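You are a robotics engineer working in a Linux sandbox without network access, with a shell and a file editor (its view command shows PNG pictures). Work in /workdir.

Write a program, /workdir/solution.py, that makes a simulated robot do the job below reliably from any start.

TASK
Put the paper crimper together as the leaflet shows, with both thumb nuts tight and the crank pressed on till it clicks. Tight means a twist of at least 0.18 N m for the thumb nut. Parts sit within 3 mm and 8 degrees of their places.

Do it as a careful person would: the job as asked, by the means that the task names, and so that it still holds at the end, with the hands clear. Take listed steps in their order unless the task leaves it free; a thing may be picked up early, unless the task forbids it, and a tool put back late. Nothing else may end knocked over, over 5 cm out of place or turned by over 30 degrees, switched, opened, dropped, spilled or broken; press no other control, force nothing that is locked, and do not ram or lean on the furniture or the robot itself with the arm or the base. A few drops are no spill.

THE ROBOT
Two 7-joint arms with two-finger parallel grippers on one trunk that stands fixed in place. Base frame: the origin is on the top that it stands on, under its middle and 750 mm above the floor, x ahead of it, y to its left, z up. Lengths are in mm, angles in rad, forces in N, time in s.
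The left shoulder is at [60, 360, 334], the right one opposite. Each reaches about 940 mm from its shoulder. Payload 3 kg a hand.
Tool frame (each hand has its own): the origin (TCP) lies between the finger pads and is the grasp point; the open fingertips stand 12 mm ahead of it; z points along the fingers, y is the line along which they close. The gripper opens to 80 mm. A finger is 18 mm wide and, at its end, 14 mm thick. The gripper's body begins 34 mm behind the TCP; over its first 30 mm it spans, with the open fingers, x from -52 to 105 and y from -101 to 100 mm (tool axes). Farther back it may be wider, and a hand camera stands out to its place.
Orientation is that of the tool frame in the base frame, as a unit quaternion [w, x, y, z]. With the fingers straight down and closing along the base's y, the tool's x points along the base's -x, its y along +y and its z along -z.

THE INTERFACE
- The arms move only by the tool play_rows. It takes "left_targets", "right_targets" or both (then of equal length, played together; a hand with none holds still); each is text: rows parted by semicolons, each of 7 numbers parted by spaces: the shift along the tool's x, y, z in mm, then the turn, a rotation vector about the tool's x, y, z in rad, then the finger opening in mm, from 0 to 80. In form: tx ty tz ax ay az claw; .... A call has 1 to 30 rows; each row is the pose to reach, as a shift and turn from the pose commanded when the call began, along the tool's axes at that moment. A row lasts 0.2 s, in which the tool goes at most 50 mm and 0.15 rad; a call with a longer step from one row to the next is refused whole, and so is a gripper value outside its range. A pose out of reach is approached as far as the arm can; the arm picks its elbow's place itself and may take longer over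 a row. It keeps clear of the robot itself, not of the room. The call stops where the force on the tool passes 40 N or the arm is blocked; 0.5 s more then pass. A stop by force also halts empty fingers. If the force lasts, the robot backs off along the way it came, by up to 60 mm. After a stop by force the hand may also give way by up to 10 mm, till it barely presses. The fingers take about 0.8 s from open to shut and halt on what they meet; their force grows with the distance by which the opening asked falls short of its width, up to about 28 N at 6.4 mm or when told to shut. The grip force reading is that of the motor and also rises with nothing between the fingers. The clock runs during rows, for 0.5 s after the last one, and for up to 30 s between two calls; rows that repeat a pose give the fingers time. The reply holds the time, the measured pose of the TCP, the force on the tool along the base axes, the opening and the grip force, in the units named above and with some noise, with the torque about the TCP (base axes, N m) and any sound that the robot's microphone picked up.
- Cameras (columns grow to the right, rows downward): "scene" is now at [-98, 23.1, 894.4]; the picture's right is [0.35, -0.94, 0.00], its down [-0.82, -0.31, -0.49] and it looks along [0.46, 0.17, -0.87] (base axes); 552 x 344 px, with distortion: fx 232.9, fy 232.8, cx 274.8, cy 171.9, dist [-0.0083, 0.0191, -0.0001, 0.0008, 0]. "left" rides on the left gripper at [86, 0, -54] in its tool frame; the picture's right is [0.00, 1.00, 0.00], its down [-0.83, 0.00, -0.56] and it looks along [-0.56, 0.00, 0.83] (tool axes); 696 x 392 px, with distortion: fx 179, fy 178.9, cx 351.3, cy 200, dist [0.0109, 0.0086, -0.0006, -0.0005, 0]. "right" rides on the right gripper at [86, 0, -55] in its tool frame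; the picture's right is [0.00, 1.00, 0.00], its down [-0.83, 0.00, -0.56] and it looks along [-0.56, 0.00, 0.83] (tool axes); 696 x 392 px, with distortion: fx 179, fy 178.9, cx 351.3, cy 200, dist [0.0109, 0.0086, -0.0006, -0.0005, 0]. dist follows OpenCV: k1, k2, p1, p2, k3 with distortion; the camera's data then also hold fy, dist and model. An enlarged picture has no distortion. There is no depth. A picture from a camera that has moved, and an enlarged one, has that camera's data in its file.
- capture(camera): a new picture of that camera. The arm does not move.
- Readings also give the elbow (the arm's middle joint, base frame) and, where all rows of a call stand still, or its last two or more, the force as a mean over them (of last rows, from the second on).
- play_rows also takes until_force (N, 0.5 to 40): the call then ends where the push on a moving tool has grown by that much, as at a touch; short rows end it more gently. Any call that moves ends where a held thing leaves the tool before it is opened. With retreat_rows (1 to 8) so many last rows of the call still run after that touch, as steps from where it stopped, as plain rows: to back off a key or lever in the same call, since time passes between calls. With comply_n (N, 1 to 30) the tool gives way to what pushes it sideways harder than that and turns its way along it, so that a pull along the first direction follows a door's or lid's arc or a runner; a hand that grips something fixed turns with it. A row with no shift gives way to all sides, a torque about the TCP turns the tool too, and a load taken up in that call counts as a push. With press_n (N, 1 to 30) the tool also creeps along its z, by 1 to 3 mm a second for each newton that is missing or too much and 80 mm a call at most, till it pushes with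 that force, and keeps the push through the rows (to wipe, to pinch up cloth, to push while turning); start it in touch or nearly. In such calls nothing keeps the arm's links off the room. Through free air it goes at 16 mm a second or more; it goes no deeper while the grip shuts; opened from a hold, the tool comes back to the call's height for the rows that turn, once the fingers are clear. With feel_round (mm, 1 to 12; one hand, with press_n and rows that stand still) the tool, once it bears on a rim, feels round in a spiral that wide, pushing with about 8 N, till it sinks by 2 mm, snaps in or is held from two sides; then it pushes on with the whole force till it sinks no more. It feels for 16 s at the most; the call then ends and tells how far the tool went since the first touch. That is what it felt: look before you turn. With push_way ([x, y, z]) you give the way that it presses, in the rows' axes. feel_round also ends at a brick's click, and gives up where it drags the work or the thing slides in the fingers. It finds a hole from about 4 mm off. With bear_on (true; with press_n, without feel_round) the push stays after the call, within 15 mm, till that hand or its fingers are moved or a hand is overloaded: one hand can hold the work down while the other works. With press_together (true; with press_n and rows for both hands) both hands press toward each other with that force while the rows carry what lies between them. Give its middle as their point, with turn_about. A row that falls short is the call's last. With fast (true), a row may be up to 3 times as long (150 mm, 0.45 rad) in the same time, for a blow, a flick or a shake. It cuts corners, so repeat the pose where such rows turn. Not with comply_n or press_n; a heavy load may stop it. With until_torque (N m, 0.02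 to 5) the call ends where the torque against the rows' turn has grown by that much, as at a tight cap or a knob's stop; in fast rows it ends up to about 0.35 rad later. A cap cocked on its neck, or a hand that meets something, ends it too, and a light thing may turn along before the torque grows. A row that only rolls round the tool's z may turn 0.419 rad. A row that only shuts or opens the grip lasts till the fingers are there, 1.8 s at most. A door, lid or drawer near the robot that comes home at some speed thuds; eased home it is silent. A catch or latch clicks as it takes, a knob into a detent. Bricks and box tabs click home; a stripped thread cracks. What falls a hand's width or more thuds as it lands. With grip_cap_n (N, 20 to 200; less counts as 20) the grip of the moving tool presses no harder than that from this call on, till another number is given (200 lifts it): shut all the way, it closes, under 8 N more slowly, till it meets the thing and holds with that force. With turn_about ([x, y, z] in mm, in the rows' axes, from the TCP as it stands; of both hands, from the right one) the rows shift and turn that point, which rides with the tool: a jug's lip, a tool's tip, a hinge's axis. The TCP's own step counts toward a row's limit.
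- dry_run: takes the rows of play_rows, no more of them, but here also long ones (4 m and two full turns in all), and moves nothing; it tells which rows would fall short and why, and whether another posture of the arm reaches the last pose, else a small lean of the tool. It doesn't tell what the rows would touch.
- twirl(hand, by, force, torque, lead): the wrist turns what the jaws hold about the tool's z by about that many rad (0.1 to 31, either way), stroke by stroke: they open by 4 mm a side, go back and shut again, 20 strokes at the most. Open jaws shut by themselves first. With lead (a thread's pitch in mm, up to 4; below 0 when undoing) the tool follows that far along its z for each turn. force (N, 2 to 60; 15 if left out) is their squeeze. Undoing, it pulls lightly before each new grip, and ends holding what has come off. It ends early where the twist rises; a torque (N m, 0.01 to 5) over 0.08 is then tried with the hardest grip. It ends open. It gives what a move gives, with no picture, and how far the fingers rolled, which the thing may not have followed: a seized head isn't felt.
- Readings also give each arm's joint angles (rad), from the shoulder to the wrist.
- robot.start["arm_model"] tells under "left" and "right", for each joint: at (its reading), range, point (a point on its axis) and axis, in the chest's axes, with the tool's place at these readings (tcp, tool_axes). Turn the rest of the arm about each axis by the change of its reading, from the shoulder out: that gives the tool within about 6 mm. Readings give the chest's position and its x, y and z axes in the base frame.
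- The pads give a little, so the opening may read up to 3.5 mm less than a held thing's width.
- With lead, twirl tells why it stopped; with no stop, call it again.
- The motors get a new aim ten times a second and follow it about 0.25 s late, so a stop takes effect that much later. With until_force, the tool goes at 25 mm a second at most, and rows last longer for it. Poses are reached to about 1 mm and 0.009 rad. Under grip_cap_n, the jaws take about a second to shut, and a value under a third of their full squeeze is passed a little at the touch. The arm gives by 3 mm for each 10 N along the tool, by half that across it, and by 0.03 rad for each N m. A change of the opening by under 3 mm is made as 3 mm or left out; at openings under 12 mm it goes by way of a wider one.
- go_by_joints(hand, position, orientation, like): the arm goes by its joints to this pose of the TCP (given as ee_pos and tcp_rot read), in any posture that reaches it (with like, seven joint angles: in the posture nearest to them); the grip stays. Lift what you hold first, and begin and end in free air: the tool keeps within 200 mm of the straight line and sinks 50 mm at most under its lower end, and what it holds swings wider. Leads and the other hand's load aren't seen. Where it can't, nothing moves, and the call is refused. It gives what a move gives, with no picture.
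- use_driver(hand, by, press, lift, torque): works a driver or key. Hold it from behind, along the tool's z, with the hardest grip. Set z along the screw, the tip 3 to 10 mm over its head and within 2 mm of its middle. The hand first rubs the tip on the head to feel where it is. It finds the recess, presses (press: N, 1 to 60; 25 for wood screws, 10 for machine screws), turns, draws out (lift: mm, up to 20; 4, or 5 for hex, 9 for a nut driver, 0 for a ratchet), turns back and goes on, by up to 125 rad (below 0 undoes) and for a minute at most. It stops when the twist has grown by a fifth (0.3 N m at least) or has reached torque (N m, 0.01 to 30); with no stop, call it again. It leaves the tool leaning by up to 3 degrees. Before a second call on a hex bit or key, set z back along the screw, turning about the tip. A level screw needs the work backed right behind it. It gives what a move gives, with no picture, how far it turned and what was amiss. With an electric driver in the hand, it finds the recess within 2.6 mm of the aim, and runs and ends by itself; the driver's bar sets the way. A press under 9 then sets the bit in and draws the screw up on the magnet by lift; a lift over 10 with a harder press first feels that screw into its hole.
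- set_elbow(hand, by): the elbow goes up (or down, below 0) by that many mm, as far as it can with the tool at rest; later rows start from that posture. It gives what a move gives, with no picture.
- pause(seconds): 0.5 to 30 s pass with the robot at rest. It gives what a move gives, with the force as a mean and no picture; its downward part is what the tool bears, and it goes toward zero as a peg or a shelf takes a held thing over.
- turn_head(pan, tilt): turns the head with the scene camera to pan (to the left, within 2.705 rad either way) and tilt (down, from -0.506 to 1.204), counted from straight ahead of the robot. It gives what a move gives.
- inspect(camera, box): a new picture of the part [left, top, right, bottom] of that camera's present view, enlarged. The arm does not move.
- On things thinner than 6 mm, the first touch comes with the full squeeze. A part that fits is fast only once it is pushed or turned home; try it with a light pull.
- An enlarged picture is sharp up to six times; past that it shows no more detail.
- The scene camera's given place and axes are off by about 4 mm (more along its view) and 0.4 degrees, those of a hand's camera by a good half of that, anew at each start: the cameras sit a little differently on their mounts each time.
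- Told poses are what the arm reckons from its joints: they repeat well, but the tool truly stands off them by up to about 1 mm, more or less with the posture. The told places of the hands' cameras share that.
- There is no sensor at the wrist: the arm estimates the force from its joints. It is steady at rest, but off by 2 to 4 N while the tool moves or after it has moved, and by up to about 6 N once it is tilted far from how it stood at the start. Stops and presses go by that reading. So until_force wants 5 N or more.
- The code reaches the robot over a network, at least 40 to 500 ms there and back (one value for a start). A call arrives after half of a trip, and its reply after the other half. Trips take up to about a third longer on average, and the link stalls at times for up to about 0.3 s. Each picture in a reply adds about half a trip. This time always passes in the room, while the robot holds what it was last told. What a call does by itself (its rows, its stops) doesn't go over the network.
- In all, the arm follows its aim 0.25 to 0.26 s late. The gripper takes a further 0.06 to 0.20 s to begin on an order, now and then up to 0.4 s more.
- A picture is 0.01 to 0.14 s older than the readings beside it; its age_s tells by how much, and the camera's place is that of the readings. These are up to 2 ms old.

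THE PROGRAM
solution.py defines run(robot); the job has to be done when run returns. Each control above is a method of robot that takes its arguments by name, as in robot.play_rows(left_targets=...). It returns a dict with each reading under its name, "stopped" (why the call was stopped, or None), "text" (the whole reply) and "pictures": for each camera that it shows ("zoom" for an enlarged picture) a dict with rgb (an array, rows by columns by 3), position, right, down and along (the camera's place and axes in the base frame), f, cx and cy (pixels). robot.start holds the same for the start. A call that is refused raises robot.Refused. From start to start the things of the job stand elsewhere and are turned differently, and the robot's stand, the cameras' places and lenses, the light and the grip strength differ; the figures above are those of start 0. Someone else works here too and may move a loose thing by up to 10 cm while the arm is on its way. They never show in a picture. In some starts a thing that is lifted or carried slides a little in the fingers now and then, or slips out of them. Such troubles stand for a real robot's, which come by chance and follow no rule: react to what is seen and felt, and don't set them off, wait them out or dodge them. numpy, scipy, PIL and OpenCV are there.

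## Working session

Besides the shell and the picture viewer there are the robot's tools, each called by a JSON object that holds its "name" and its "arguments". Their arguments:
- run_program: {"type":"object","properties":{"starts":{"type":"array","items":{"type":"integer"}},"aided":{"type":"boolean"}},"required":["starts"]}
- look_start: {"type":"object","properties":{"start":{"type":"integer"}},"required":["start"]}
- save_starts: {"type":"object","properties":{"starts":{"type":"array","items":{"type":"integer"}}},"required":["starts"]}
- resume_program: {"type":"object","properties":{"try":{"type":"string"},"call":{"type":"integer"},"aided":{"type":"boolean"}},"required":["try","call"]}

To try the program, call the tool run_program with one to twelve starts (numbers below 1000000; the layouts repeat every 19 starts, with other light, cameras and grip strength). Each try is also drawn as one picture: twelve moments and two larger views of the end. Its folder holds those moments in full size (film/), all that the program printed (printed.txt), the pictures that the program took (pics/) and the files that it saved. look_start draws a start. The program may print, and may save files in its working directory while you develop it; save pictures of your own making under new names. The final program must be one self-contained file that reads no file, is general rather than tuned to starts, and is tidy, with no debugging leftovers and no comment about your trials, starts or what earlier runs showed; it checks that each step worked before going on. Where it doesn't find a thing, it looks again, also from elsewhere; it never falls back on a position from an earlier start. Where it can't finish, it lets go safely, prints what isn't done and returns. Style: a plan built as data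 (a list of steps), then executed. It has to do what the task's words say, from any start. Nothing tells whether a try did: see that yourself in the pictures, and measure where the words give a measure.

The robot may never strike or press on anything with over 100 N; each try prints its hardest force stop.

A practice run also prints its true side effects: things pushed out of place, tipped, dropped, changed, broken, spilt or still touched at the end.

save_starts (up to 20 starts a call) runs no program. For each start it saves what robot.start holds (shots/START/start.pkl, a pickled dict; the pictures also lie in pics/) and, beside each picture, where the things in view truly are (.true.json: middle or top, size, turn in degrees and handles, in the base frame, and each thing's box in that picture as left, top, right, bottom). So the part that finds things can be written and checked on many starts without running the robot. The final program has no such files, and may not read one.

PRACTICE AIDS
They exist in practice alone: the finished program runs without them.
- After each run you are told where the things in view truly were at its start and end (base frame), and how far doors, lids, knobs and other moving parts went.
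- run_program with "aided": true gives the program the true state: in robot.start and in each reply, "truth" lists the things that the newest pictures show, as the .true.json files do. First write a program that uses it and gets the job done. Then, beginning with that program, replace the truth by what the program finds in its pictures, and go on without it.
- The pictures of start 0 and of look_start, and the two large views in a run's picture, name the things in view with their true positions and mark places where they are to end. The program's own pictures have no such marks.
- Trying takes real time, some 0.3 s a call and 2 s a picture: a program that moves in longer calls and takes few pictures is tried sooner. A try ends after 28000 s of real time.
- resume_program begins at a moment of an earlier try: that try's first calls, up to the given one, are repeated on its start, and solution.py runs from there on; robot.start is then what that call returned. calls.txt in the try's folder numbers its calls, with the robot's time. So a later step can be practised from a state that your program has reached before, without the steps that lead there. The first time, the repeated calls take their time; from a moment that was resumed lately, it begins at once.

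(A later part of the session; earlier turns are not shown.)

```bash
cd /workdir && cat src/70_job.py | sed -n 1,420p
```

```text
# ---------------------------------------------------------------- the job

ATTEMPTS = 4
CHANGE_OF_ARM, DETOUR = 0.25, 4.0
NUT_WIDTH, NUT_OPENING, HUB_WIDTH = 27, 36, 18
TOUCH = 10
THREAD_PITCH, NUT_SEAT, STROKE = 1.25, 62.5, 3.8
TIGHT = 0.3
CRANK_TOP, CRANK_PUSHES = 26.0, (33, 38)
MISHAPS = Setback, ValueError, IndexError    # the last two come of searches that find nothing

Grasp = namedtuple('Grasp', 'cost arm way grip tool place direct')


class Job:
    def __init__(self, robot):
        self.link = Link(robot)
        self.scene = Camera(self.link, 'scene')
        self.arms = {side: Arm(self.link, side) for side in ('left', 'right')}
        self.base, self.loose, self.mounted = None, [], []
        self.shunned, self.detours = [], []     # ways and grips that have not worked
        self.misseen, self.overlooked = [], []  # loose and mounted things that a close look missed

    # -------- what is where

    @property
    def things(self):
        return ([self.base] if self.base else []) + self.loose + self.mounted

    def group(self, thing):
        return self.loose if thing.seat is None else self.mounted

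    def missing(self):
        kinds = list(INVENTORY)
        for thing in self.things:
            kinds.remove(thing.kind)
        return kinds

    def mounted_at(self, kind, x):
        there = (t for t in self.mounted if t.kind == kind and abs(t.seat[0, 3] - x) < 20)
        return next(there, None)

    def assembly(self):
        """The base, flat on the table, with all that is on it."""
        return Thing('base', upright(shift(z=-self.base.pose[2, 3]) @ self.base.pose),
                     Assembly(self.mounted))

    def place_base(self, T):
        self.base.pose = T
        for thing in self.mounted:
            thing.pose = T @ thing.seat

    def survey(self):
        """Finds the base and all that is loose: with the scene camera, then with the hands'.

        What the scene camera has shown twice in vain is left to the hands' cameras. A part that
        was overlooked on the base and turns up nowhere else is to be looked for there again.
        """
        for arm in self.arms.values():
            self.park(arm)
        self.link.call('turn_head', pan=0.0, tilt=1.15)
        place = camera_pose(self.link.call('capture', camera='scene')['pictures']['scene'])
        patches = [rectangle(x - 110, x + 110, y - 195, y + 195, 0, 2)[:, :3]
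                   for x in (200, 380) for y in (320, 30, -260)]
        former = self.assembly() if self.base else None
        mirages = [a for a, b in combinations(self.misseen, 2) if norm(a.middle - b.middle) < 10]
        self.base, self.loose = None, []
        try:
            self.take_stock([self.scene.enlarge(place, p, 15) for p in patches], former, mirages)
            for arm, y in zip(self.arms.values(), (-40, 40)):
                if self.missing():
                    self.travel(arm, way_to_look(self.room(arm), (260, y, 0), (), height=290))
                    self.take_stock([arm.look(patch, 15) for patch in patches], former)
            if self.base is None:
                raise Setback('the base is not to be seen')
        finally:
            if former and self.base is None:
                self.base = Thing('base', former.pose)
        while self.overlooked:
            thing = self.overlooked.pop()
            if thing.kind in self.missing() and not self.mounted_at(thing.kind, thing.seat[0, 3]):
                self.mounted.append(thing)
                self.place_base(self.base.pose)

    def take_stock(self, views, former, mirages=()):
        survey = Survey(views)
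        if self.base is None:
            found = survey.find('base', [], like=former)
            if found is None:
                return
            self.base = Thing('base', found.pose)
            way = 1 if former else survey.pinker_end(found.pose)
            self.place_base(found.pose @ turn('z', 0 if way > 0 else 180))
        for thing in [*self.things, *mirages]:
            survey.cover(thing)
        for kind in self.missing():
            thing = survey.find(kind, self.things)
            if thing:
                seat = inv(self.base.pose) @ thing.pose
                if kind in PARTS and (np.abs(seat[:2, 3]) < (POST_X + 10, 10)).all():
                    thing.seat, thing.rivals = seat, [*thing.rivals, shift(z=8)]
                self.group(thing).append(thing)
                survey.cover(thing)

    def calibrate(self, side):
        """Measures, on the bare base, how the hand's camera sits and how far the others are off."""
        arm, base = self.arms[side], self.base
        way = way_to_look(self.room(arm), base.pose[:3, 3], (75, 150), height=125)
        if not self.travel(arm, way, 70):
            raise Setback(f'the {side} arm does not get to the base')
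        arm.camera.mount_error, views = np.eye(4), []
        for roll in (0, 75, 75):
            arm.move(arm.aim @ turn('z', roll))
            views.append(arm.look(base.skin, 14))
        pad_view = arm.look(carry(arm.tool, finger_shape(70).edges[:, :3]), 6)
        pads, pad_view.screens = pad_view.screens[0], []
        surveyed = base.pose
        arm.camera.mount_error, T = fit_mount(views, surveyed, pad_view, pads)
        if support(views, BASE_CIRCLES, T) < 0.5 or support([pad_view], *pads) < 0.3:
            raise Setback(f'the {side} camera could not be calibrated')
        arm.camera.offset[2] -= T[2, 3]
        arm.aim = shift(z=-T[2, 3]) @ arm.aim
        base.pose = upright(shift(z=-T[2, 3]) @ T)
        correction = (base.pose - surveyed)[:3, 3] * [1, 1, 0]
        self.scene.offset += correction
        for thing in self.loose:
            thing.pose = pose(correction) @ thing.pose

    def glances(self, arm, points, margin):
        """Two views of the points from well apart; the hand ends where it began."""
        here = arm.aim
        changes = [turn('z', 70), turn('z', -70), turn('z', 45), turn('z', -45),
                   shift(y=55, z=-15), shift(y=-55, z=-15), shift(z=-50)]
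        paths = [[here @ twist(untwist(change) / 2), here @ change] for change in changes]
        way = self.room(arm).best(paths, arm.read('width'), np.array([0, 0, 0.6, 0.6, 1, 1, 3]),
                                  seeds=[arm.posture])
        views = []
        if way is not NO_WAY:
            arm.move(way.goal)
            views.append(arm.look(points, margin))
            arm.move(here)
        return views + [arm.look(points, margin)]

    def measure_base(self, arm):
        """Looks at the base from where the hand is, and gives those views."""
        views = self.glances(arm, np.vstack([t.skin for t in [self.base, *self.mounted]]), 6)
        whole = self.assembly()
        if not locate(views, whole, self.loose):
            raise Setback('the base is not where it was')
        self.place_base(whole.pose)
        return views

    def tip_offset(self, views, x, top):
        """How far the tip of the post or shaft at x stands from where the base's pose puts it."""
        expected = self.base.pose @ shift(x, 0, top)
        T = fit(views, TIP, expected, [1, 1, 0.5, 0.01, 0.01, 0.01], reach=1.5)
        return (T - expected)[:2, 3] * (support(views, TIP, T) > 0.5)

    def hover_near(self, thing, arms=None):
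        """Brings the handiest of the arms over a thing, with its fingers out of the view."""
        for _ in range(ATTEMPTS):
            arm, way = self.easiest(lambda arm: way_to_look(self.room(arm), thing.middle, ()), arms)
            if self.travel(arm, way, 70):
                return arm
        raise Setback(f'no hand gets near the {thing.kind}')

    def examine(self, arm, thing):
        """Measures a thing, and the loose ones that lie next to it, from close by."""
        self.hover_near(thing, [arm])
        near = [t for t in thing.neighbours(self.loose, gap=25) if t.kind not in SLABS]
        views = self.glances(arm, np.vstack([t.skin for t in [thing, *near]]), 20)
        if not locate(views, thing, self.things):
            self.misseen.append(thing)
            raise Setback(f'the {thing.kind} is not where it was seen')
        for other in near:
            locate(views, other, self.things)

    def still_there(self, arm, thing):
        """Whether one more look shows a thing where it was measured."""
        view, around = arm.look(thing.skin, 12), thing.neighbours(self.things)
        T = fit([view], *thing, [4, 4, 0.1, 0.1, 0.1, 1], around)
        ray = thing.middle - view.pose[:3, 3]
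        across = norm(np.cross((T - thing.pose)[:3, 3], ray)) / norm(ray)
        return across < 2.2 and support([view], thing.shape, T, around) > 0.35

    def measure_hold(self, arm):
        """Looks how the load sits in the fingers.

        It may have slid down, now or when lifted; the crank may also swivel about its knob.
        """
        thing, axes = arm.load, arm.tool[:3, :3]
        view = arm.look(thing.skin, 10)
        view.screens.pop()
        ups = UP, thing.pose[:3, :3] @ arm.taken_from[2, :3]
        places = [pose(-slide * up) @ thing.pose for slide, up in product(range(0, 16, 3), ups)]
        if thing.kind == 'crank':
            places += [thing.pose @ shift(KNOB_X) @ turn('z', swivel) @ shift(-KNOB_X)
                       for swivel in range(-30, 31, 6)]
        starts = [pose(side * axes @ (2, 0, 1.5)) @ T for T, side in product(places, (0, 1, -1))]
        fits = [fit([view], thing.shape, T, [3, 0.5, 3, 1, 10, 5], reach=reach, axes=axes)
                for T, reach in product(starts, (2, 5))]
        T = max(fits, key=lambda T: support([view], thing.shape, T)
                - 0.003 * norm(untwist(inv(thing.pose) @ T) * [1, 1, 1, 0, 0, 60]))
        if support([view], thing.shape, T) < LIKELY:
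            raise Setback(f'the {thing.kind} does not sit in the fingers as it should')
        thing.pose, arm.hold = T, inv(arm.tool) @ T

    # -------- getting about

    def other(self, arm):
        return next(other for other in self.arms.values() if other is not arm)

    def room(self, arm, but=None):
        return Room(arm, self.other(arm), [t for t in self.things if t is not but], self.shunned)

    def rise(self, arm, height=CARRY_HEIGHT):
        """Lifts the fingers and their load straight up, to that height at least."""
        points = carry(arm.aim, hand_shape(round(arm.opening)).skin)
        lowest = min(points[:, 2].min(), arm.load.skin[:, 2].min() if arm.load else np.inf)
        if lowest < height - 2:
            arm.move(shift(z=height - lowest) @ arm.aim, step=25)

    def park(self, arm):
        if arm.parked:
            return
        if self.base is None:
            self.rise(arm, 330)
            aside = arm.go(folded(-0.9))
        else:
            aside = any(self.follow(arm, folded(-0.9)) for _ in range(ATTEMPTS))
        if not (aside and arm.go(PARKED)):
            raise Setback(f'the {arm.side} arm cannot be parked')

    def follow(self, arm, posture, goal=None):
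        """Takes a clear route to a posture, and tells whether the arm got there.

        An arm that gets stuck beside the other one is drawn back toward the middle of the table.
        """
        vias = self.room(arm).route(arm.posture, posture, arm.read('width'))
        if vias is not None and all(map(arm.go, vias)) and arm.go(posture, goal):
            return True
        self.rise(arm)
        inward = (320 - arm.aim[0, 3], -arm.aim[1, 3], 0)
        arm.move(pose(np.clip(inward, -80, 80)) @ arm.aim, step=5, until_force=TOUCH)
        return False

    def travel(self, arm, way, opening=None):
        """Takes the arm to where a way is entered; a way that it cannot get to is shunned."""
        if way is NO_WAY:
            raise Setback(f'the {arm.side} arm finds no way')
        self.park(self.other(arm))
        if arm.parked:
            arm.go(folded(-0.6))
        if opening is not None and abs(opening - arm.opening) > 2:
            arm.set_fingers(opening)
        self.shunned.append((arm.side, way.goal))
        arrived = self.follow(arm, way.posture, way.goal)
        if arrived:
            self.shunned.pop()
        else:
            self.follow(arm, folded(0))
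        return arrived

    def reachable(self, arm, way, goal):
        """Asks the robot itself; a way that it turns down is shunned from then on."""
        if arm.can_move(goal):
            return True
        self.shunned.append((arm.side, way.goal))
        return False

    def easiest(self, find_way, arms=None):
        """The arm whose way is the easier one, and that way; the arm at work is preferred."""
        ways = [(arm, find_way(arm)) for arm in arms or self.arms.values()]
        return min(ways, key=lambda entry: entry[1].cost + CHANGE_OF_ARM * entry[0].parked)

    # -------- handling the parts

    def seats(self, kind, x):
        part, idler = PARTS[kind], self.mounted_at('idler roller', -PIN_X)
        phase = part.phase - (heading(idler.seat) if kind == 'drive roller' and idler else 0)
        seat = self.base.pose @ shift(x, 0, part.seat) @ turn('z', phase)
        return [seat @ spin for spin in part.spins]

    def choose_grasp(self, thing, x):
        """The grasp that suits both the picking and the seating at x best, or None.

        A grasp with which the thing cannot be seated will do for moving it to a better spot.
        """
        rooms = {arm: self.room(arm, but=thing) for arm in self.arms.values()}
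        options = [(held_by.cost + CHANGE_OF_ARM * arm.parked, held_by, arm)
                   for held_by, arm in product(PARTS[thing.kind].grips, rooms)]
        choice = None
        for cost, held_by, arm in sorted(options, key=lambda option: option[0]):
            least = choice.cost if choice else np.inf
            if cost + 0.3 > least:
                break
            way, tool, place = way_to_pick(rooms[arm], thing, held_by)
            if cost + way.cost < least:
                seating, _ = way_to_seat(rooms[arm], thing.kind, inv(held_by.tool), held_by.width,
                                         self.seats(thing.kind, x))
                hand = carry(held_by.tool, hand_shape(round(held_by.width)).skin)
                can_be_stood_up = hand[:, 2].min() > FLOOR_GAP
                detour = DETOUR * (1 if can_be_stood_up or thing.kind == 'crank' else 1.5)
                tried = sum(held_by is other for other in self.detours)
                cost += way.cost + min(seating.cost, detour) + tried
                if cost < least:
                    choice = Grasp(cost, arm, way, held_by, tool, place, seating.cost < detour)
        return choice

    def pick(self, thing, x):
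        """Takes up a loose thing that is to go on the base at x, and gives the grasp."""
        seen_by = None
        for _ in range(2 * ATTEMPTS):
            grasp = self.choose_grasp(thing, x)
            arm = grasp.arm if grasp else self.arms['right' if thing.middle[1] > 0 else 'left']
            if arm is not seen_by:
                self.examine(arm, thing)
                seen_by = arm
                continue
            if grasp is None:
                self.nudge(arm, thing, x)
                seen_by = None
                continue
            if not self.travel(arm, grasp.way, grasp.grip.width + FINGER_PLAY):
                continue
            if not self.still_there(arm, thing):
                seen_by = None
            elif self.reachable(arm, grasp.way, grasp.tool):
                self.take(thing, grasp)
                return grasp
        raise Setback(f'the {thing.kind} could not be approached')

    def close_in(self, arm, tool, free):
        """Advances along the fingers to a pose; the last mm, from `free` on, by touch."""
        arm.move(tool @ shift(z=-free))
        arm.move(tool, step=4.5, until_force=TOUCH)
        if norm((arm.tool - tool)[:3, 3]) > 2.5:
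            raise Setback('the fingers met something on their way')

    def take(self, thing, grasp):
        arm, uncant = grasp.arm, turn('x', -grasp.grip.cant)
        self.close_in(arm, grasp.tool, 55)
        if not -4 < arm.set_fingers(0) - grasp.grip.width < 2.5 + abs(grasp.grip.cant):
            raise Setback(f'the fingers did not close on the {thing.kind}')
        self.group(thing).remove(thing)
        arm.load, arm.taken_from, seat, thing.seat = thing, grasp.place, thing.seat, None
        self.link.sounds.clear()
        arm.hold = inv(arm.tool @ uncant) @ grasp.place
        arm.hold[1, 3] = inv(grasp.grip.tool)[1, 3]
        if seat is None:
            arm.move(shift(z=20) @ arm.aim, step=8)
        elif not self.comes_off(arm):
            self.let_go(arm, self.base.pose @ seat)
            raise Setback(f'the {thing.kind} is caught on the base')
        self.rise(arm)

    def comes_off(self, arm):
        """Draws the load off the base with a light pull; one that is caught stays where it is."""
        here = arm.aim
        if arm.move(shift(z=20) @ here, step=2, until_force=TOUCH):
            return True
        arm.move(here)
        return False

    def let_go(self, arm, seat=None):
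        """Opens the fingers a little and draws them back; the load may drop onto a seat."""
        thing, arm.load = arm.load, None
        if thing and seat is not None:
            thing.rivals, thing.pose = [inv(seat) @ thing.pose], seat
            thing.seat, thing.placed = inv(self.base.pose) @ seat, False
        if thing:
            self.group(thing).append(thing)
        if arm.opening == 0 and arm.read('width') > 4:
            arm.set_fingers(arm.read('width') + FINGER_PLAY + 2)
        if arm.tool[2, 3] < CARRY_HEIGHT + 20:
            arm.move(arm.aim @ shift(z=-25), step=12)
            self.rise(arm)

    def most_promising(self, room, paths, opening, kind, places, x):
        """The way among the paths that leaves a part best placed for going on the base at x."""
        crowding = room.crowding(np.array([carry(T, SHAPES[kind].middle) for T in places]))
        costs, judged = np.array([lean(T) for T in places]) / 30 + crowding.clip(0) / 15, set()
        for _ in range(25):
            way = room.best(paths, opening, costs)
            if way is NO_WAY or x is None or way.index in judged:
                break
            judged.add(way.index)
            then = self.choose_grasp(Thing(kind, places[way.index]), x)
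            costs[way.index] += then.cost if then else 30
            if then and then.direct and then.cost < DETOUR:
                break
        return way

    def nudge(self, arm, thing, x):
        """Pushes a thing that no grasp reaches to a freer place."""
        room, nearest = self.room(arm, but=thing), min(thing.middle[0], MAST_SHADOW) - 1
        free = [(path, places[-1]) for path, places in shoves(self.room(arm), thing)
                if all(room.fits(thing.shape, T) for T in places)
                and carry(places[-1], thing.shape.middle)[0] > nearest]
        if not free:
            raise Setback(f'no grasp reaches the {thing.kind}')
        paths, places = zip(*free)
        self.group(thing).remove(thing)
        way = self.most_promising(room, paths, 0, thing.kind, places, x)
        self.group(thing).append(thing)
        if self.travel(arm, way, 0):
            end, _, start, *_ = paths[way.index]
            if arm.move(start, step=4.5, until_force=TOUCH):
                arm.move(end, step=4, until_force=TOUCH)
                thing.pose = places[way.index]
                arm.move(pose(0.1 * (start - end)[:3, 3]) @ arm.aim)
            self.rise(arm)

    def set_aside(self, arm, x=None):
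        """Puts the load on a free spot, if it can on one from which it will go on the base at x."""
        self.rise(arm)
        thing, room = arm.load, self.room(arm)
        across = np.r_[0, 0, 0, inv(arm.hold)[:3, 1]]
```

```bash
cd /workdir && sed -n 420,700p src/70_job.py
```

```text
        across = np.r_[0, 0, 0, inv(arm.hold)[:3, 1]]
        tilted = [twist(np.radians(tilt) * across) for tilt in PARTS[thing.kind].tilts]
        rests = resting_places(room, thing, tilted + [arm.taken_from])
        if not rests:
            raise Setback(f'there is no room to put the {thing.kind} down')
        opening = arm.read('width') + FINGER_PLAY
        releases = [room.over_floor(rest @ inv(arm.hold), opening, 6) for rest in rests]
        paths = [[T, T @ shift(z=-25), shift(z=CARRY_HEIGHT) @ T] for T in releases]
        way = self.most_promising(room, paths, opening, thing.kind, rests, x)
        if not self.travel(arm, way):
            raise Setback(f'the {thing.kind} cannot be put down')
        rest = paths[way.index][0]
        arm.move(shift(z=25) @ rest, step=15)
        arm.move(shift(z=-1) @ rest, step=2, until_force=TOUCH)
        self.let_go(arm)

    def lower(self, arm, release):
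        """Threads the load onto its pin or post; tells whether it went on far enough to let go."""
        part = PARTS[arm.load.kind]

        def down_to(height, **options):
            arm.move(shift(z=height - release[2, 3]) @ release @ inv(arm.hold), **options)
            return arm.load.pose[2, 3] < height + 1.2

        down_to(CARRY_HEIGHT - 5)
        down_to(part.contact + 3, step=20)
        for _ in range(2):
            entry = max(part.contact - 7, release[2, 3])
            free = arm.load.pose[2, 3] < entry + 1.2 or down_to(entry, step=1.2, until_force=TOUCH)
            if free and down_to(release[2, 3], step=2.5, until_force=TOUCH):
                return True
            blocked = arm.load.pose[2, 3]
            if blocked < part.guided:
                return True
            down, spiral = -UP @ arm.tool[:3, :3], 1 if blocked < part.contact - 4 else 2.5
            arm.play([[0] * 7] * 2, press_n=9, push_way=down.tolist(), feel_round=spiral)
            if arm.load.pose[2, 3] < max(part.guided, min(blocked - 2.5, release[2, 3] + 3.5)):
                return True
            release = shift(*(arm.load.pose - release)[:2, 3]) @ release
        return False

    def seat(self, arm, x):
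        """Puts the load on the base at x; tells whether this grip got it there."""
        kind, width = arm.load.kind, arm.read('width') + 1
        for _ in range(ATTEMPTS):
            way, release = way_to_seat(self.room(arm), kind, arm.hold, width, self.seats(kind, x))
            if way is NO_WAY:
                break
            if not self.travel(arm, way):
                continue
            views = self.measure_base(arm)
            self.measure_hold(arm)
            seat = min(self.seats(kind, x), key=lambda seat: norm((seat - release)[:3, :3]))
            braced = self.mounted_at('bridge', 0)
            off = self.tip_offset(views, x, PARTS[kind].contact) if braced else (0, 0)
            way, release = way_to_seat(self.room(arm), kind, arm.hold, width, [shift(*off) @ seat])
            if way is not NO_WAY and self.reachable(arm, way, release @ inv(arm.hold)):
                if self.lower(arm, release) or not self.comes_off(arm):
                    self.let_go(arm, seat)
                    return True
                self.rise(arm)
        return False

    def in_place(self, arm, thing, x, below=None):
        """Whether a look shows the thing on its pin or post at x, and its foot below a height.

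        A thing that was seen there before is given up only after a second look.
        """
        seen_before, thing.placed = thing.placed, False
        if not locate(self.measure_base(arm), thing, self.things):
            if not seen_before:
                self.mounted.remove(thing)
                self.overlooked.append(thing)
            raise Setback(f'the {thing.kind} is not seen on the base')
        seat = thing.seat = inv(self.base.pose) @ thing.pose
        centred = norm(seat[:2, 3] - (x, 0)) < 2 and lean(seat) < 6
        if centred and seat[2, 3] < PARTS[thing.kind].home:
            thing.seat, thing.placed = shift(x, 0, seat[2, 3]) @ turn('z', heading(seat)), True
        return thing.placed and (below is None or seat[2, 3] < below)

    def mount(self, kind, x):
        """Sees to it that a part of a kind sits on the base at x."""
        spares = [t for t in self.things if t.kind == kind and not t.placed]
        upright_first = min(spares, key=lambda t: lean(t.pose) > 20, default=None)
        thing = self.mounted_at(kind, x) or upright_first
        if thing is None:
            raise Setback(f'no {kind} is to be seen')
        if thing in self.mounted and not thing.placed:
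            self.in_place(self.hover_near(thing), thing, x)
        if thing.placed:
            return
        for _ in range(ATTEMPTS):
            grasp = self.pick(thing, x)
            if not (grasp.direct and self.seat(grasp.arm, x)):
                self.detours.append(grasp.grip)
                self.set_aside(grasp.arm, x)
            elif self.in_place(grasp.arm, thing, x):
                return
        raise Setback(f'the {kind} does not go on')

    # -------- working on the mounted parts

    def hover_over(self, thing, x, height, opening, azimuths, rolls=()):
        """Brings a hand over a mounted thing, ready to come down to that height on it and to roll.

        Gives the arm and the tool's pose at that height, by a new look.
        """
        def find_way(arm):
            grasps = [thing.pose @ downward((0, 0, height), azimuth) for azimuth in azimuths]
            paths = [[T @ turn('z', roll) for roll in (*rolls[::-1], 0)] + [shift(z=45) @ T]
                     for T in grasps]
            return self.room(arm, but=thing).best(paths, opening)

        for _ in range(ATTEMPTS):
            arm, way = self.easiest(find_way)
            if not self.travel(arm, way, opening):
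                continue
            if not self.in_place(arm, thing, x):
                raise Setback(f'the {thing.kind} is no longer in its place')
            grasp = pose(thing.pose[:3, 3] + height * UP, way.goal[:3, :3])
            if self.reachable(arm, way, grasp):
                return arm, grasp
        raise Setback(f'the {thing.kind} is out of reach')

    def regrip(self, arm, grasp, back):
        """Opens, rolls back by an angle to the grasp, and shuts again."""
        if back:
            arm.set_fingers(NUT_OPENING)
            arm.roll(-back)
        if norm(untwist(inv(arm.aim) @ grasp) * np.repeat([1, 60], 3)) > 0.8:
            arm.move(grasp)
        if arm.set_fingers(0) < NUT_WIDTH - 4:
            raise Setback('the fingers did not close on the thumb nut')

    def tighten(self, x):
        """Screws a nut down in strokes, then turns on in small steps till it is tight."""
        self.mount('thumb nut', x)
        nut, height = self.mounted_at('thumb nut', x), 17
        arm, grasp = self.hover_over(nut, x, height, NUT_OPENING,
                                     range(0, 360, 15), np.degrees(span(0, STROKE, 0.55))[1:])
        self.close_in(arm, grasp, 22)
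        idle = arm.twist_felt
        to_go, rolled, tight, stops = nut.seat[2, 3] - NUT_SEAT, 0.0, False, 0
        for stroke in range(24):
            self.regrip(arm, grasp, rolled)
            advance = np.clip(to_go, 0, THREAD_PITCH * STROKE / (2 * np.pi))
            if stroke == 0 and to_go > 4:
                arm.roll(STROKE, advance, press_n=6)
            elif stops >= (2 if to_go > 2 else 1):
                tight, stops = self.turn_tight(arm, idle), 0
            else:
                free = arm.roll(STROKE, advance, until_torque=0.25) and to_go > -1
                stops = 0 if free else stops + 1
            if tight:
                break
            rolled = np.radians((heading(grasp) - heading(arm.tool) + 20) % 360 - 20)
            advance = THREAD_PITCH * rolled / (2 * np.pi)
            grasp, to_go = shift(z=-np.clip(to_go, 0, advance)) @ grasp, to_go - advance
        self.let_go(arm)
        nut.rivals = [shift(z=up) for up in (4, 8)]
        nut.seat[2, 3] = NUT_SEAT
        if not self.in_place(arm, nut, x, NUT_SEAT + 1.5) or not tight:
            raise Setback('the thumb nut is not down and tight')

    def turn_tight(self, arm, idle):
        """Turns on in small steps; tells whether the nut is tight.

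        It is when it holds a high twist for three steps, or till its knurl wedges the jaws apart.
        """
        twists, narrowest = [0.0, 0.0], arm.read('width')
        for _ in range(12):
            arm.roll(0.12)
            twists.append(arm.twist_felt - idle)
            narrowest = min(narrowest, arm.read('width'))
            wedged = arm.read('width') > narrowest + 0.6
            if min(twists[-3:]) > TIGHT or wedged and max(twists[-2:]) > TIGHT:
                return True
        return False

    def press_crank(self):
        """Pushes on the hub with the shut fingers till the crank clicks."""
        self.mount('crank', PIN_X)
        crank, seat = self.mounted_at('crank', PIN_X), PARTS['crank'].seat
        arm, touch = self.hover_over(crank, PIN_X, CRANK_TOP + PAD_TIP, 0, (0, 180))
        for push in CRANK_PUSHES:
            if not self.clicked():
                arm.move(shift(z=4) @ touch, step=15)
                arm.move(shift(z=seat - crank.seat[2, 3] - 14) @ touch, step=0.8, until_force=push)
        arm.move(shift(z=45) @ touch, step=15)
        crank.rivals = [shift(z=seat - crank.seat[2, 3])]
        if not self.in_place(arm, crank, PIN_X, seat + 1.5) or not self.clicked():
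            raise Setback('the crank has not clicked home')

    def clicked(self):
        return any(word in sound for sound in self.link.sounds for word in ('snap', 'click'))

    def aim_crank(self):
        """Turns the crank to where the leaflet shows it."""
        self.mount('crank', PIN_X)
        if not self.clicked():
            self.press_crank()
        crank, opening = self.mounted_at('crank', PIN_X), HUB_WIDTH + FINGER_PLAY
        for _ in range(ATTEMPTS):
            roll = wrap(heading(crank.seat) - PARTS['crank'].phase)
            if abs(roll) < 3:
                return
            roll = np.clip(roll, -100, 100)
            arm, grasp = self.hover_over(crank, PIN_X, 24, opening, (0, 180), span(0, roll, 30)[1:])
            self.close_in(arm, grasp, 22)
            arm.set_fingers(0)
            arm.move(arm.aim @ turn('z', roll), until_torque=0.6)
            crank.seat = crank.seat @ turn('z', -roll)
            self.place_base(self.base.pose)
            self.let_go(arm)
            if not self.in_place(arm, crank, PIN_X, PARTS['crank'].seat + 1.5):
                raise Setback('the crank is no longer home')
        raise Setback('the crank does not turn')

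    def clear_hands(self):
        for arm in self.arms.values():
            if arm.load:
                self.set_aside(arm)
            self.let_go(arm)
            self.park(arm)

    def persist(self, name, action, arguments):
        """Carries out a step; after a setback it clears the hands, looks again and tries anew."""
        for attempt in range(2 * ATTEMPTS):
            try:
                if attempt:
                    self.clear_hands()
                    self.survey()
                action(self, *arguments)
                return True
            except MISHAPS as setback:
                print(f'{name}: {setback}')
        return False


PLAN = [
    ('find the parts', Job.survey),
    ('calibrate the left camera', Job.calibrate, 'left'),
    ('calibrate the right camera', Job.calibrate, 'right'),
    ('idler roller on the white pin', Job.mount, 'idler roller', -PIN_X),
    ('drive roller on the pink pin', Job.mount, 'drive roller', PIN_X),
    ('first sleeve on its post', Job.mount, 'sleeve', -POST_X),
    ('second sleeve on its post', Job.mount, 'sleeve', POST_X),
    ('bridge over the posts and shafts', Job.mount, 'bridge', 0.0),
    ('first thumb nut on its post', Job.mount, 'thumb nut', -POST_X),
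    ('first thumb nut tight', Job.tighten, -POST_X),
    ('second thumb nut on its post', Job.mount, 'thumb nut', POST_X),
    ('second thumb nut tight', Job.tighten, POST_X),
    ('crank on the drive shaft', Job.mount, 'crank', PIN_X),
    ('crank pressed till it clicks', Job.press_crank),
    ('crank turned as in the leaflet', Job.aim_crank),
    ('hands clear', Job.clear_hands),
]


def run(robot):
    job = Job(robot)
    for number, (name, action, *arguments) in enumerate(PLAN):
        if not job.persist(name, action, arguments):
            try:
                job.clear_hands()
            except MISHAPS as setback:
                print(f'hands clear: {setback}')
            print('Not done:', '; '.join(step[0] for step in PLAN[number:]))
            return
    print('The paper crimper is put together.')
```

```bash
cd /workdir && cat src/40_survey.py
```

```text
# ---------------------------------------------------------------- finding things on the table

class Thing:
    """`rivals` are other ways in which it may lie, as changes to its pose.

    A part on the base has its pose there in `seat`, and is `placed` once seen to be right.
    """

    def __init__(self, kind, place, shape=None):
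        self.kind, self.shape, self.pose = kind, shape or SHAPES[kind], place
        self.rivals, self.seat, self.placed = [], None, False

    def __iter__(self):
        return iter((self.shape, self.pose))

    @property
    def middle(self):
        return carry(self.pose, self.shape.middle)

    @property
    def skin(self):
        return carry(self.pose, self.shape.skin)

    def neighbours(self, things, gap=50):
        return [other for other in things if other is not self and other.kind != 'leaflet'
                and norm(other.middle - self.middle) < other.shape.radius + self.shape.radius + gap]


def attitudes(tilt, azimuths=(0,), spins=(0,)):
    return [turn('z', a) @ turn('y', tilt) @ turn('z', s) for a in azimuths for s in spins]


def roller_looks(tint, coloured_from, tilt_on_shaft):
    standing = attitudes(0, np.arange(3) * TOOTH / 3) + attitudes(12, range(0, 360, 60), (0, 13))
    fallen = (attitudes(90, range(0, 360, 20), [TOOTH / 2])
              + attitudes(tilt_on_shaft, range(0, 360, 30), [TOOTH / 2]))
    return [(tint, hulls([(0, 0, 22, coloured_from, 36)]), standing),
            (tint, hulls([(0, 0, 21, 0, 36)]), fallen)]


BOARD_LOOKS = [('wood', hulls(boxes=[(-90, 90, -100, 100, 0, 6)]), attitudes(0, range(0, 360, 4)))]

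# Colours as log(red / green) and log(blue / green), counted from the table top's.
TINTS = {'table': (0, 0), 'wood': (0.22, -0.18), 'teal': (-0.37, 0.2), 'white': (-0.05, 0.13),
         'pink': (0.42, 0.22), 'brass': (0.19, -0.7)}

# For each kind, in the order of the search: its colour, the coloured pieces, the ways it may rest.
LOOKS = {
    'base': [('teal', SHAPES['base'].hulls[-1:], attitudes(0, range(0, 180, 6)))],
    'leaflet': [('print', hulls(boxes=[(-210, 210, 0, 50, 0, 0)]),
                 [turn('z', a) @ turn('x', 63) for a in range(-120, -59, 3)])],
    'fittings board': BOARD_LOOKS,
    'roller board': BOARD_LOOKS,
    'bridge': [('teal', SHAPES['bridge'].hulls, attitudes(0, range(0, 180, 6)))],
    'drive roller': roller_looks('pink', 0, 127),
    'idler roller': roller_looks('white', 33, 149),
    'crank': [('pink', SHAPES['crank'].hulls[::4],
               attitudes(90, range(0, 360, 10), (-90, 90)) + attitudes(0, range(0, 360, 20)))],
    'thumb nut': [('brass', SHAPES['thumb nut'].hulls,
                   attitudes(0) + attitudes(35, range(0, 360, 45)) + attitudes(180)
                   + attitudes(90, range(0, 360, 45)))],
    'sleeve': [('white', hulls([(0, 0, 9, 38, 39)]), attitudes(0)),
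               ('white', hulls([(0, 0, 7.5, 0, 39)]), attitudes(90, range(0, 180, 12)))],
}
INVENTORY = [*LOOKS, 'thumb nut', 'sleeve']

# Flat things that others may lie on: half their length and width, and their height.
SLABS = {'base': (82.5, 42.5, PLATE_TOP),
         'roller board': (90, 100, 6), 'fittings board': (90, 100, 6)}
CRADLE_TOP = 18                     # the bridge lies on blocks of its board
LIKELY, SURE = 0.45, 0.56           # shares of an outline that have to lie on edges
CHANCE = 0.33                       # the share that does so in a wrong pose
WORK_AREA = (60, 540, -440, 500)    # x from, to; y from, to
MAST_SHADOW = 110                   # nearer to the trunk, the robot hides the table
BEHIND_LEAFLET = list(product((-900, 900), (35, 400), [0]))


def floor_height(things, points, grow=0.0):
    """The height of the table top, or of a slab on it, under the points."""
    height = np.zeros(np.shape(points)[:-1])
    for thing in things:
        if thing.kind in SLABS:
            *halves, top = SLABS[thing.kind]
            over = np.abs(carry(inv(thing.pose), points)[..., :2]) < np.add(halves, grow)
            height = np.maximum(height, top * over.all(-1))
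    return height


class Survey:
    """Pictures from one place, laid flat on the table at 1 mm a pixel and sorted by colour."""

    def __init__(self, views):
        self.views, self.eye = views, views[0].pose[:3, 3]
        x0, x1, y0, y1 = WORK_AREA
        self.corner = np.array([x0, y0])
        ground = np.dstack(np.meshgrid(np.arange(x0, x1), np.arange(y0, y1), [0.0]))
        rgb, central = np.zeros(ground.shape, np.float32), np.full(ground.shape[:2], 0.495)
        for view in views:
            pixels = view.project(ground)
            outward = np.abs(pixels / view.size - 0.5).max(-1)
            better = outward < central
            rgb[better], central[better] = sample(view.rgb, pixels)[better], outward[better]
        shown = (central < 0.495) & (norm(ground, axis=2) > MAST_SHADOW)
        level = np.log(cv2.GaussianBlur(rgb, (0, 0), 0.8) + 8)
        tint = level[..., ::2] - level[..., 1:2]
        tint -= np.median(tint[shown][::7], 0)
        nearest = np.argmin([((tint - np.float32(t)) ** 2).sum(-1) for t in TINTS.values()], 0)
        self.fields = {name: np.float32(shown * (2 * (nearest == k) - 1))
                       for k, name in enumerate(TINTS)}
        self.fields['print'] = np.max([self.fields[name] for name in ('white', 'teal', 'pink')], 0)

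    def flatten(self, points):
        drop = self.eye[2] / np.maximum(self.eye[2] - points[..., 2:], 1)
        return (self.eye + (points - self.eye) * drop)[..., :2] - self.corner

    def share(self, tint, points):
        return sample(self.fields[tint], self.flatten(points)[None]).mean()

    def cover(self, thing):
        """Takes a known thing out of the search; what may lie on it stays in."""
        own = {LOOKS[thing.kind][0][0]}
        others = {*self.fields} - (set() if thing.seat is None else {'brass'})
        pieces = [carry(thing.pose, piece) for piece in thing.shape.hulls]
        if thing.kind == 'leaflet':
            pieces.append(carry(upright(thing.pose), BEHIND_LEAFLET))
        for piece in pieces:
            outline = cv2.convexHull(np.int32(self.flatten(piece).round()))
            for tint in own if thing.kind in SLABS else own | others:
                cv2.fillConvexPoly(self.fields[tint], outline, 0)
                cv2.polylines(self.fields[tint], [outline], True, 0, 3)

    def seeds(self, tint, size):
        """Places on the table behind the densest patches of a colour."""
        shrunk = cv2.resize(np.maximum(self.fields[tint], 0), None, fx=0.25, fy=0.25,
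                            interpolation=cv2.INTER_AREA)
        near, wide = (cv2.GaussianBlur(shrunk, (0, 0), size / k) for k in (14, 6))
        density = near - wide
        peaks = np.argwhere((density > 0.08) & (density == cv2.dilate(density, np.ones((5, 5)))))
        peaks = sorted(peaks, key=lambda peak: -density[tuple(peak)])
        return [np.r_[4 * peak[::-1] + 1.5 + self.corner, 0] for peak in peaks[:10]]

    def match(self, tint, pieces, T, size):
        """Slides a silhouette over its colour; gives the best match (1 at most) and that pose."""
        outlines = [self.flatten(carry(T, piece)) for piece in pieces]
        grain, roam = max(1, round(size / 55)), 12 + np.ptp(pieces[0], axis=0).max() / 2
        low = np.vstack(outlines).min(0) - 5 * grain
        extent = np.int32((np.vstack(outlines).max(0) - low) / grain + 6)
        inside = np.zeros(extent[::-1], np.uint8)
        for outline in outlines:
            corners = np.int32((outline - low) / grain * 16)
            cv2.fillConvexPoly(inside, cv2.convexHull(corners), 1, shift=4)
        rim = cv2.dilate(inside, np.ones((7, 7))) - inside
        steps = int(roam / grain)
        window = cv2.warpAffine(self.fields[tint], np.c_[np.eye(2) * grain, low - steps * grain],
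                                tuple(extent + 2 * steps), flags=cv2.WARP_INVERSE_MAP)
        stencil = np.float32(inside / inside.sum() - rim / rim.sum()) / 2
        _, score, _, at = cv2.minMaxLoc(cv2.matchTemplate(window, stencil, cv2.TM_CCORR))
        nearer = 1 - carry(T, pieces[0]).mean(0)[2] / self.eye[2]
        return score, shift(*(np.array(at) - steps) * grain * nearer) @ T

    def rest_height(self, kind, things, point):
        """How high a thing rests that is seen in line with a point just over the table."""
        for thing in things:
            if thing.kind == 'bridge' and thing.seat is not None:
                eye, behind = carry(inv(thing.pose), [self.eye, point])
                if thing.shape.hides(eye, behind[None], 0)[0]:
                    return thing.skin[:, 2].max()
        floor = floor_height(things, point, grow=2)
        return CRADLE_TOP if kind == 'bridge' and floor else floor

    def guesses(self, kind, things):
        """Lists of matches and poses, one list for each patch of the thing's colour."""
        shape = SHAPES[kind]
        for tint, pieces, rests in LOOKS[kind]:
            points = np.vstack(pieces)
            size = np.sqrt(np.prod(np.sort(np.ptp(points, axis=0))[1:]))
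            for seed in self.seeds(tint, size):
                ray, matches = (self.eye - seed) / self.eye[2], []
                for R in rests:
                    middle = carry(R, points.mean(0))
                    height = middle[2] - carry(R, shape.skin)[:, 2].min()
                    height += self.rest_height(kind, things, seed + (height + 6) * ray)
                    T = pose(seed + height * ray - middle) @ R
                    matches.append(self.match(tint, pieces, T, size))
                yield sorted(matches, key=lambda match: -match[0])

    def find(self, kind, things, like=None):
        """The likeliest thing of a kind that is not among the known ones, or None.

        One that is `like` a thing seen before has that one's shape and points roughly its way.
        """
        best, found = 0, None
        for matches in sorted(self.guesses(kind, things), key=lambda m: -m[0][0])[:3]:
            for score, T in matches[:10]:
                if score < max(0.3, matches[0][0] - 0.12):
                    break
                if like and T[:, 0] @ like.pose[:, 0] < 0:
                    T = T @ turn('z', 180)
                thing = Thing(kind, T, like.shape if like else None)
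                around = thing.neighbours(things)
                if kind in SLABS or kind == 'leaflet':
                    views, slack, reach = self.views, [4, 4, 0.1, 0.1, 0.1, 4], 6
                else:
                    views = [min(self.views, key=lambda view: np.abs(
                        view.project(thing.middle) / view.size - 0.5).max())]
                    slack, reach = [4, 4, 0.5, 5, 5, 6], 4
                thing.pose = fit(views, thing.shape, T, slack, around, reach)
                edges = support(views, *thing, around)
                if score + edges > (0.9 if like else 1) and score + 2 * edges > best:
                    thing.rivals = [inv(thing.pose) @ rival for _, rival in matches[:18]]
                    best, found = score + 2 * edges, thing
        return found

    def pinker_end(self, base):
        """+1 where the base's x axis points to the pink pin, else -1."""
        shares = [self.share('pink', carry(base, ring(x, 0, PLATE_TOP, 12)[:, :3]))
                  for x in (-PIN_X, PIN_X)]
        return 1 if shares[1] > shares[0] else -1


def upright(T):
    return pose(T[:3, 3]) @ turn('z', heading(T))


def jolts(shape, T, degrees, dice, count=30):
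    """The pose, shifted by some mm and turned about the thing's middle at random."""
    spread = np.repeat([3.5, np.radians(degrees)], 3)
    about = pose(shape.middle)
    return [T @ about @ twist(dice.normal(0, spread)) @ inv(about) for _ in range(count)]


def true_way_up(views, T, around):
    """A nut's wheel fits either way up; its boss and its bore tell which it is."""
    nut = SHAPES['thumb nut']
    over = fit(views, nut, T @ shift(z=19.1) @ turn('x', 180), [2, 2, 2, 6, 6, 10], around, 2)
    as_is, turned = ((hits(views, nut, P, around) - CHANCE).sum() for P in (T, over))
    return over if turned > as_is + 5 else T


def locate(views, thing, things):
    """Measures a thing's pose in close views from two sides; tells whether it is there.

    A part that fits none of the expected poses well is sought in any attitude.
    """
    shape, around, flat = thing.shape, thing.neighbours(things), thing.kind in SLABS
    slack = [6, 6, 0.1, 0.03, 0.03, 10] if flat else [6, 6, 2, 6, 6, 10]

    def merit(T):
        points = carry(T, shape.skin)
        sunk = (floor_height(around, points, grow=-2) - points[:, 2]).max()
        return support(views, shape, T, around) - 0.1 * max(sunk - 3.5, 0)

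    def best(starts, slack):
        return max((fit(views, shape, T, slack, around, 5) for T in starts), key=merit)

    starts = [thing.pose] + [thing.pose @ rival for rival in thing.rivals if not flat]
    T = best(starts, slack)
    if merit(T) < SURE:
        T = best([T] + [near for start in starts[:4] for near in scatter(start, 9)], slack)
    dice, lead, enough = np.random.default_rng(0), T, SURE if thing.seat is None else LIKELY
    for degrees in (8, 30, 60, 8, 90, 30, 8):
        if merit(T) < enough and not flat:
            starts = jolts(shape, lead, degrees, dice) + jolts(shape, thing.pose, degrees, dice)
            lead = best([lead] + starts, [6, 6, 6, 20, 20, 20])
            T = lead if merit(lead) >= SURE else T
    if thing.kind == 'thumb nut':
        T = true_way_up(views, T, around)
    if merit(T) < LIKELY:
        return False
    if lean(T) < 2:
        T = fit(views, shape, upright(T), [2, 2, slack[2], 0.01, 0.01, 5], around, 1)
    elif thing.kind in ('sleeve', 'thumb nut'):
        T = T @ turn('z', np.degrees(np.arctan2(T[2, 1], T[2, 0])))
    thing.pose, thing.rivals = T, []
    return True
```

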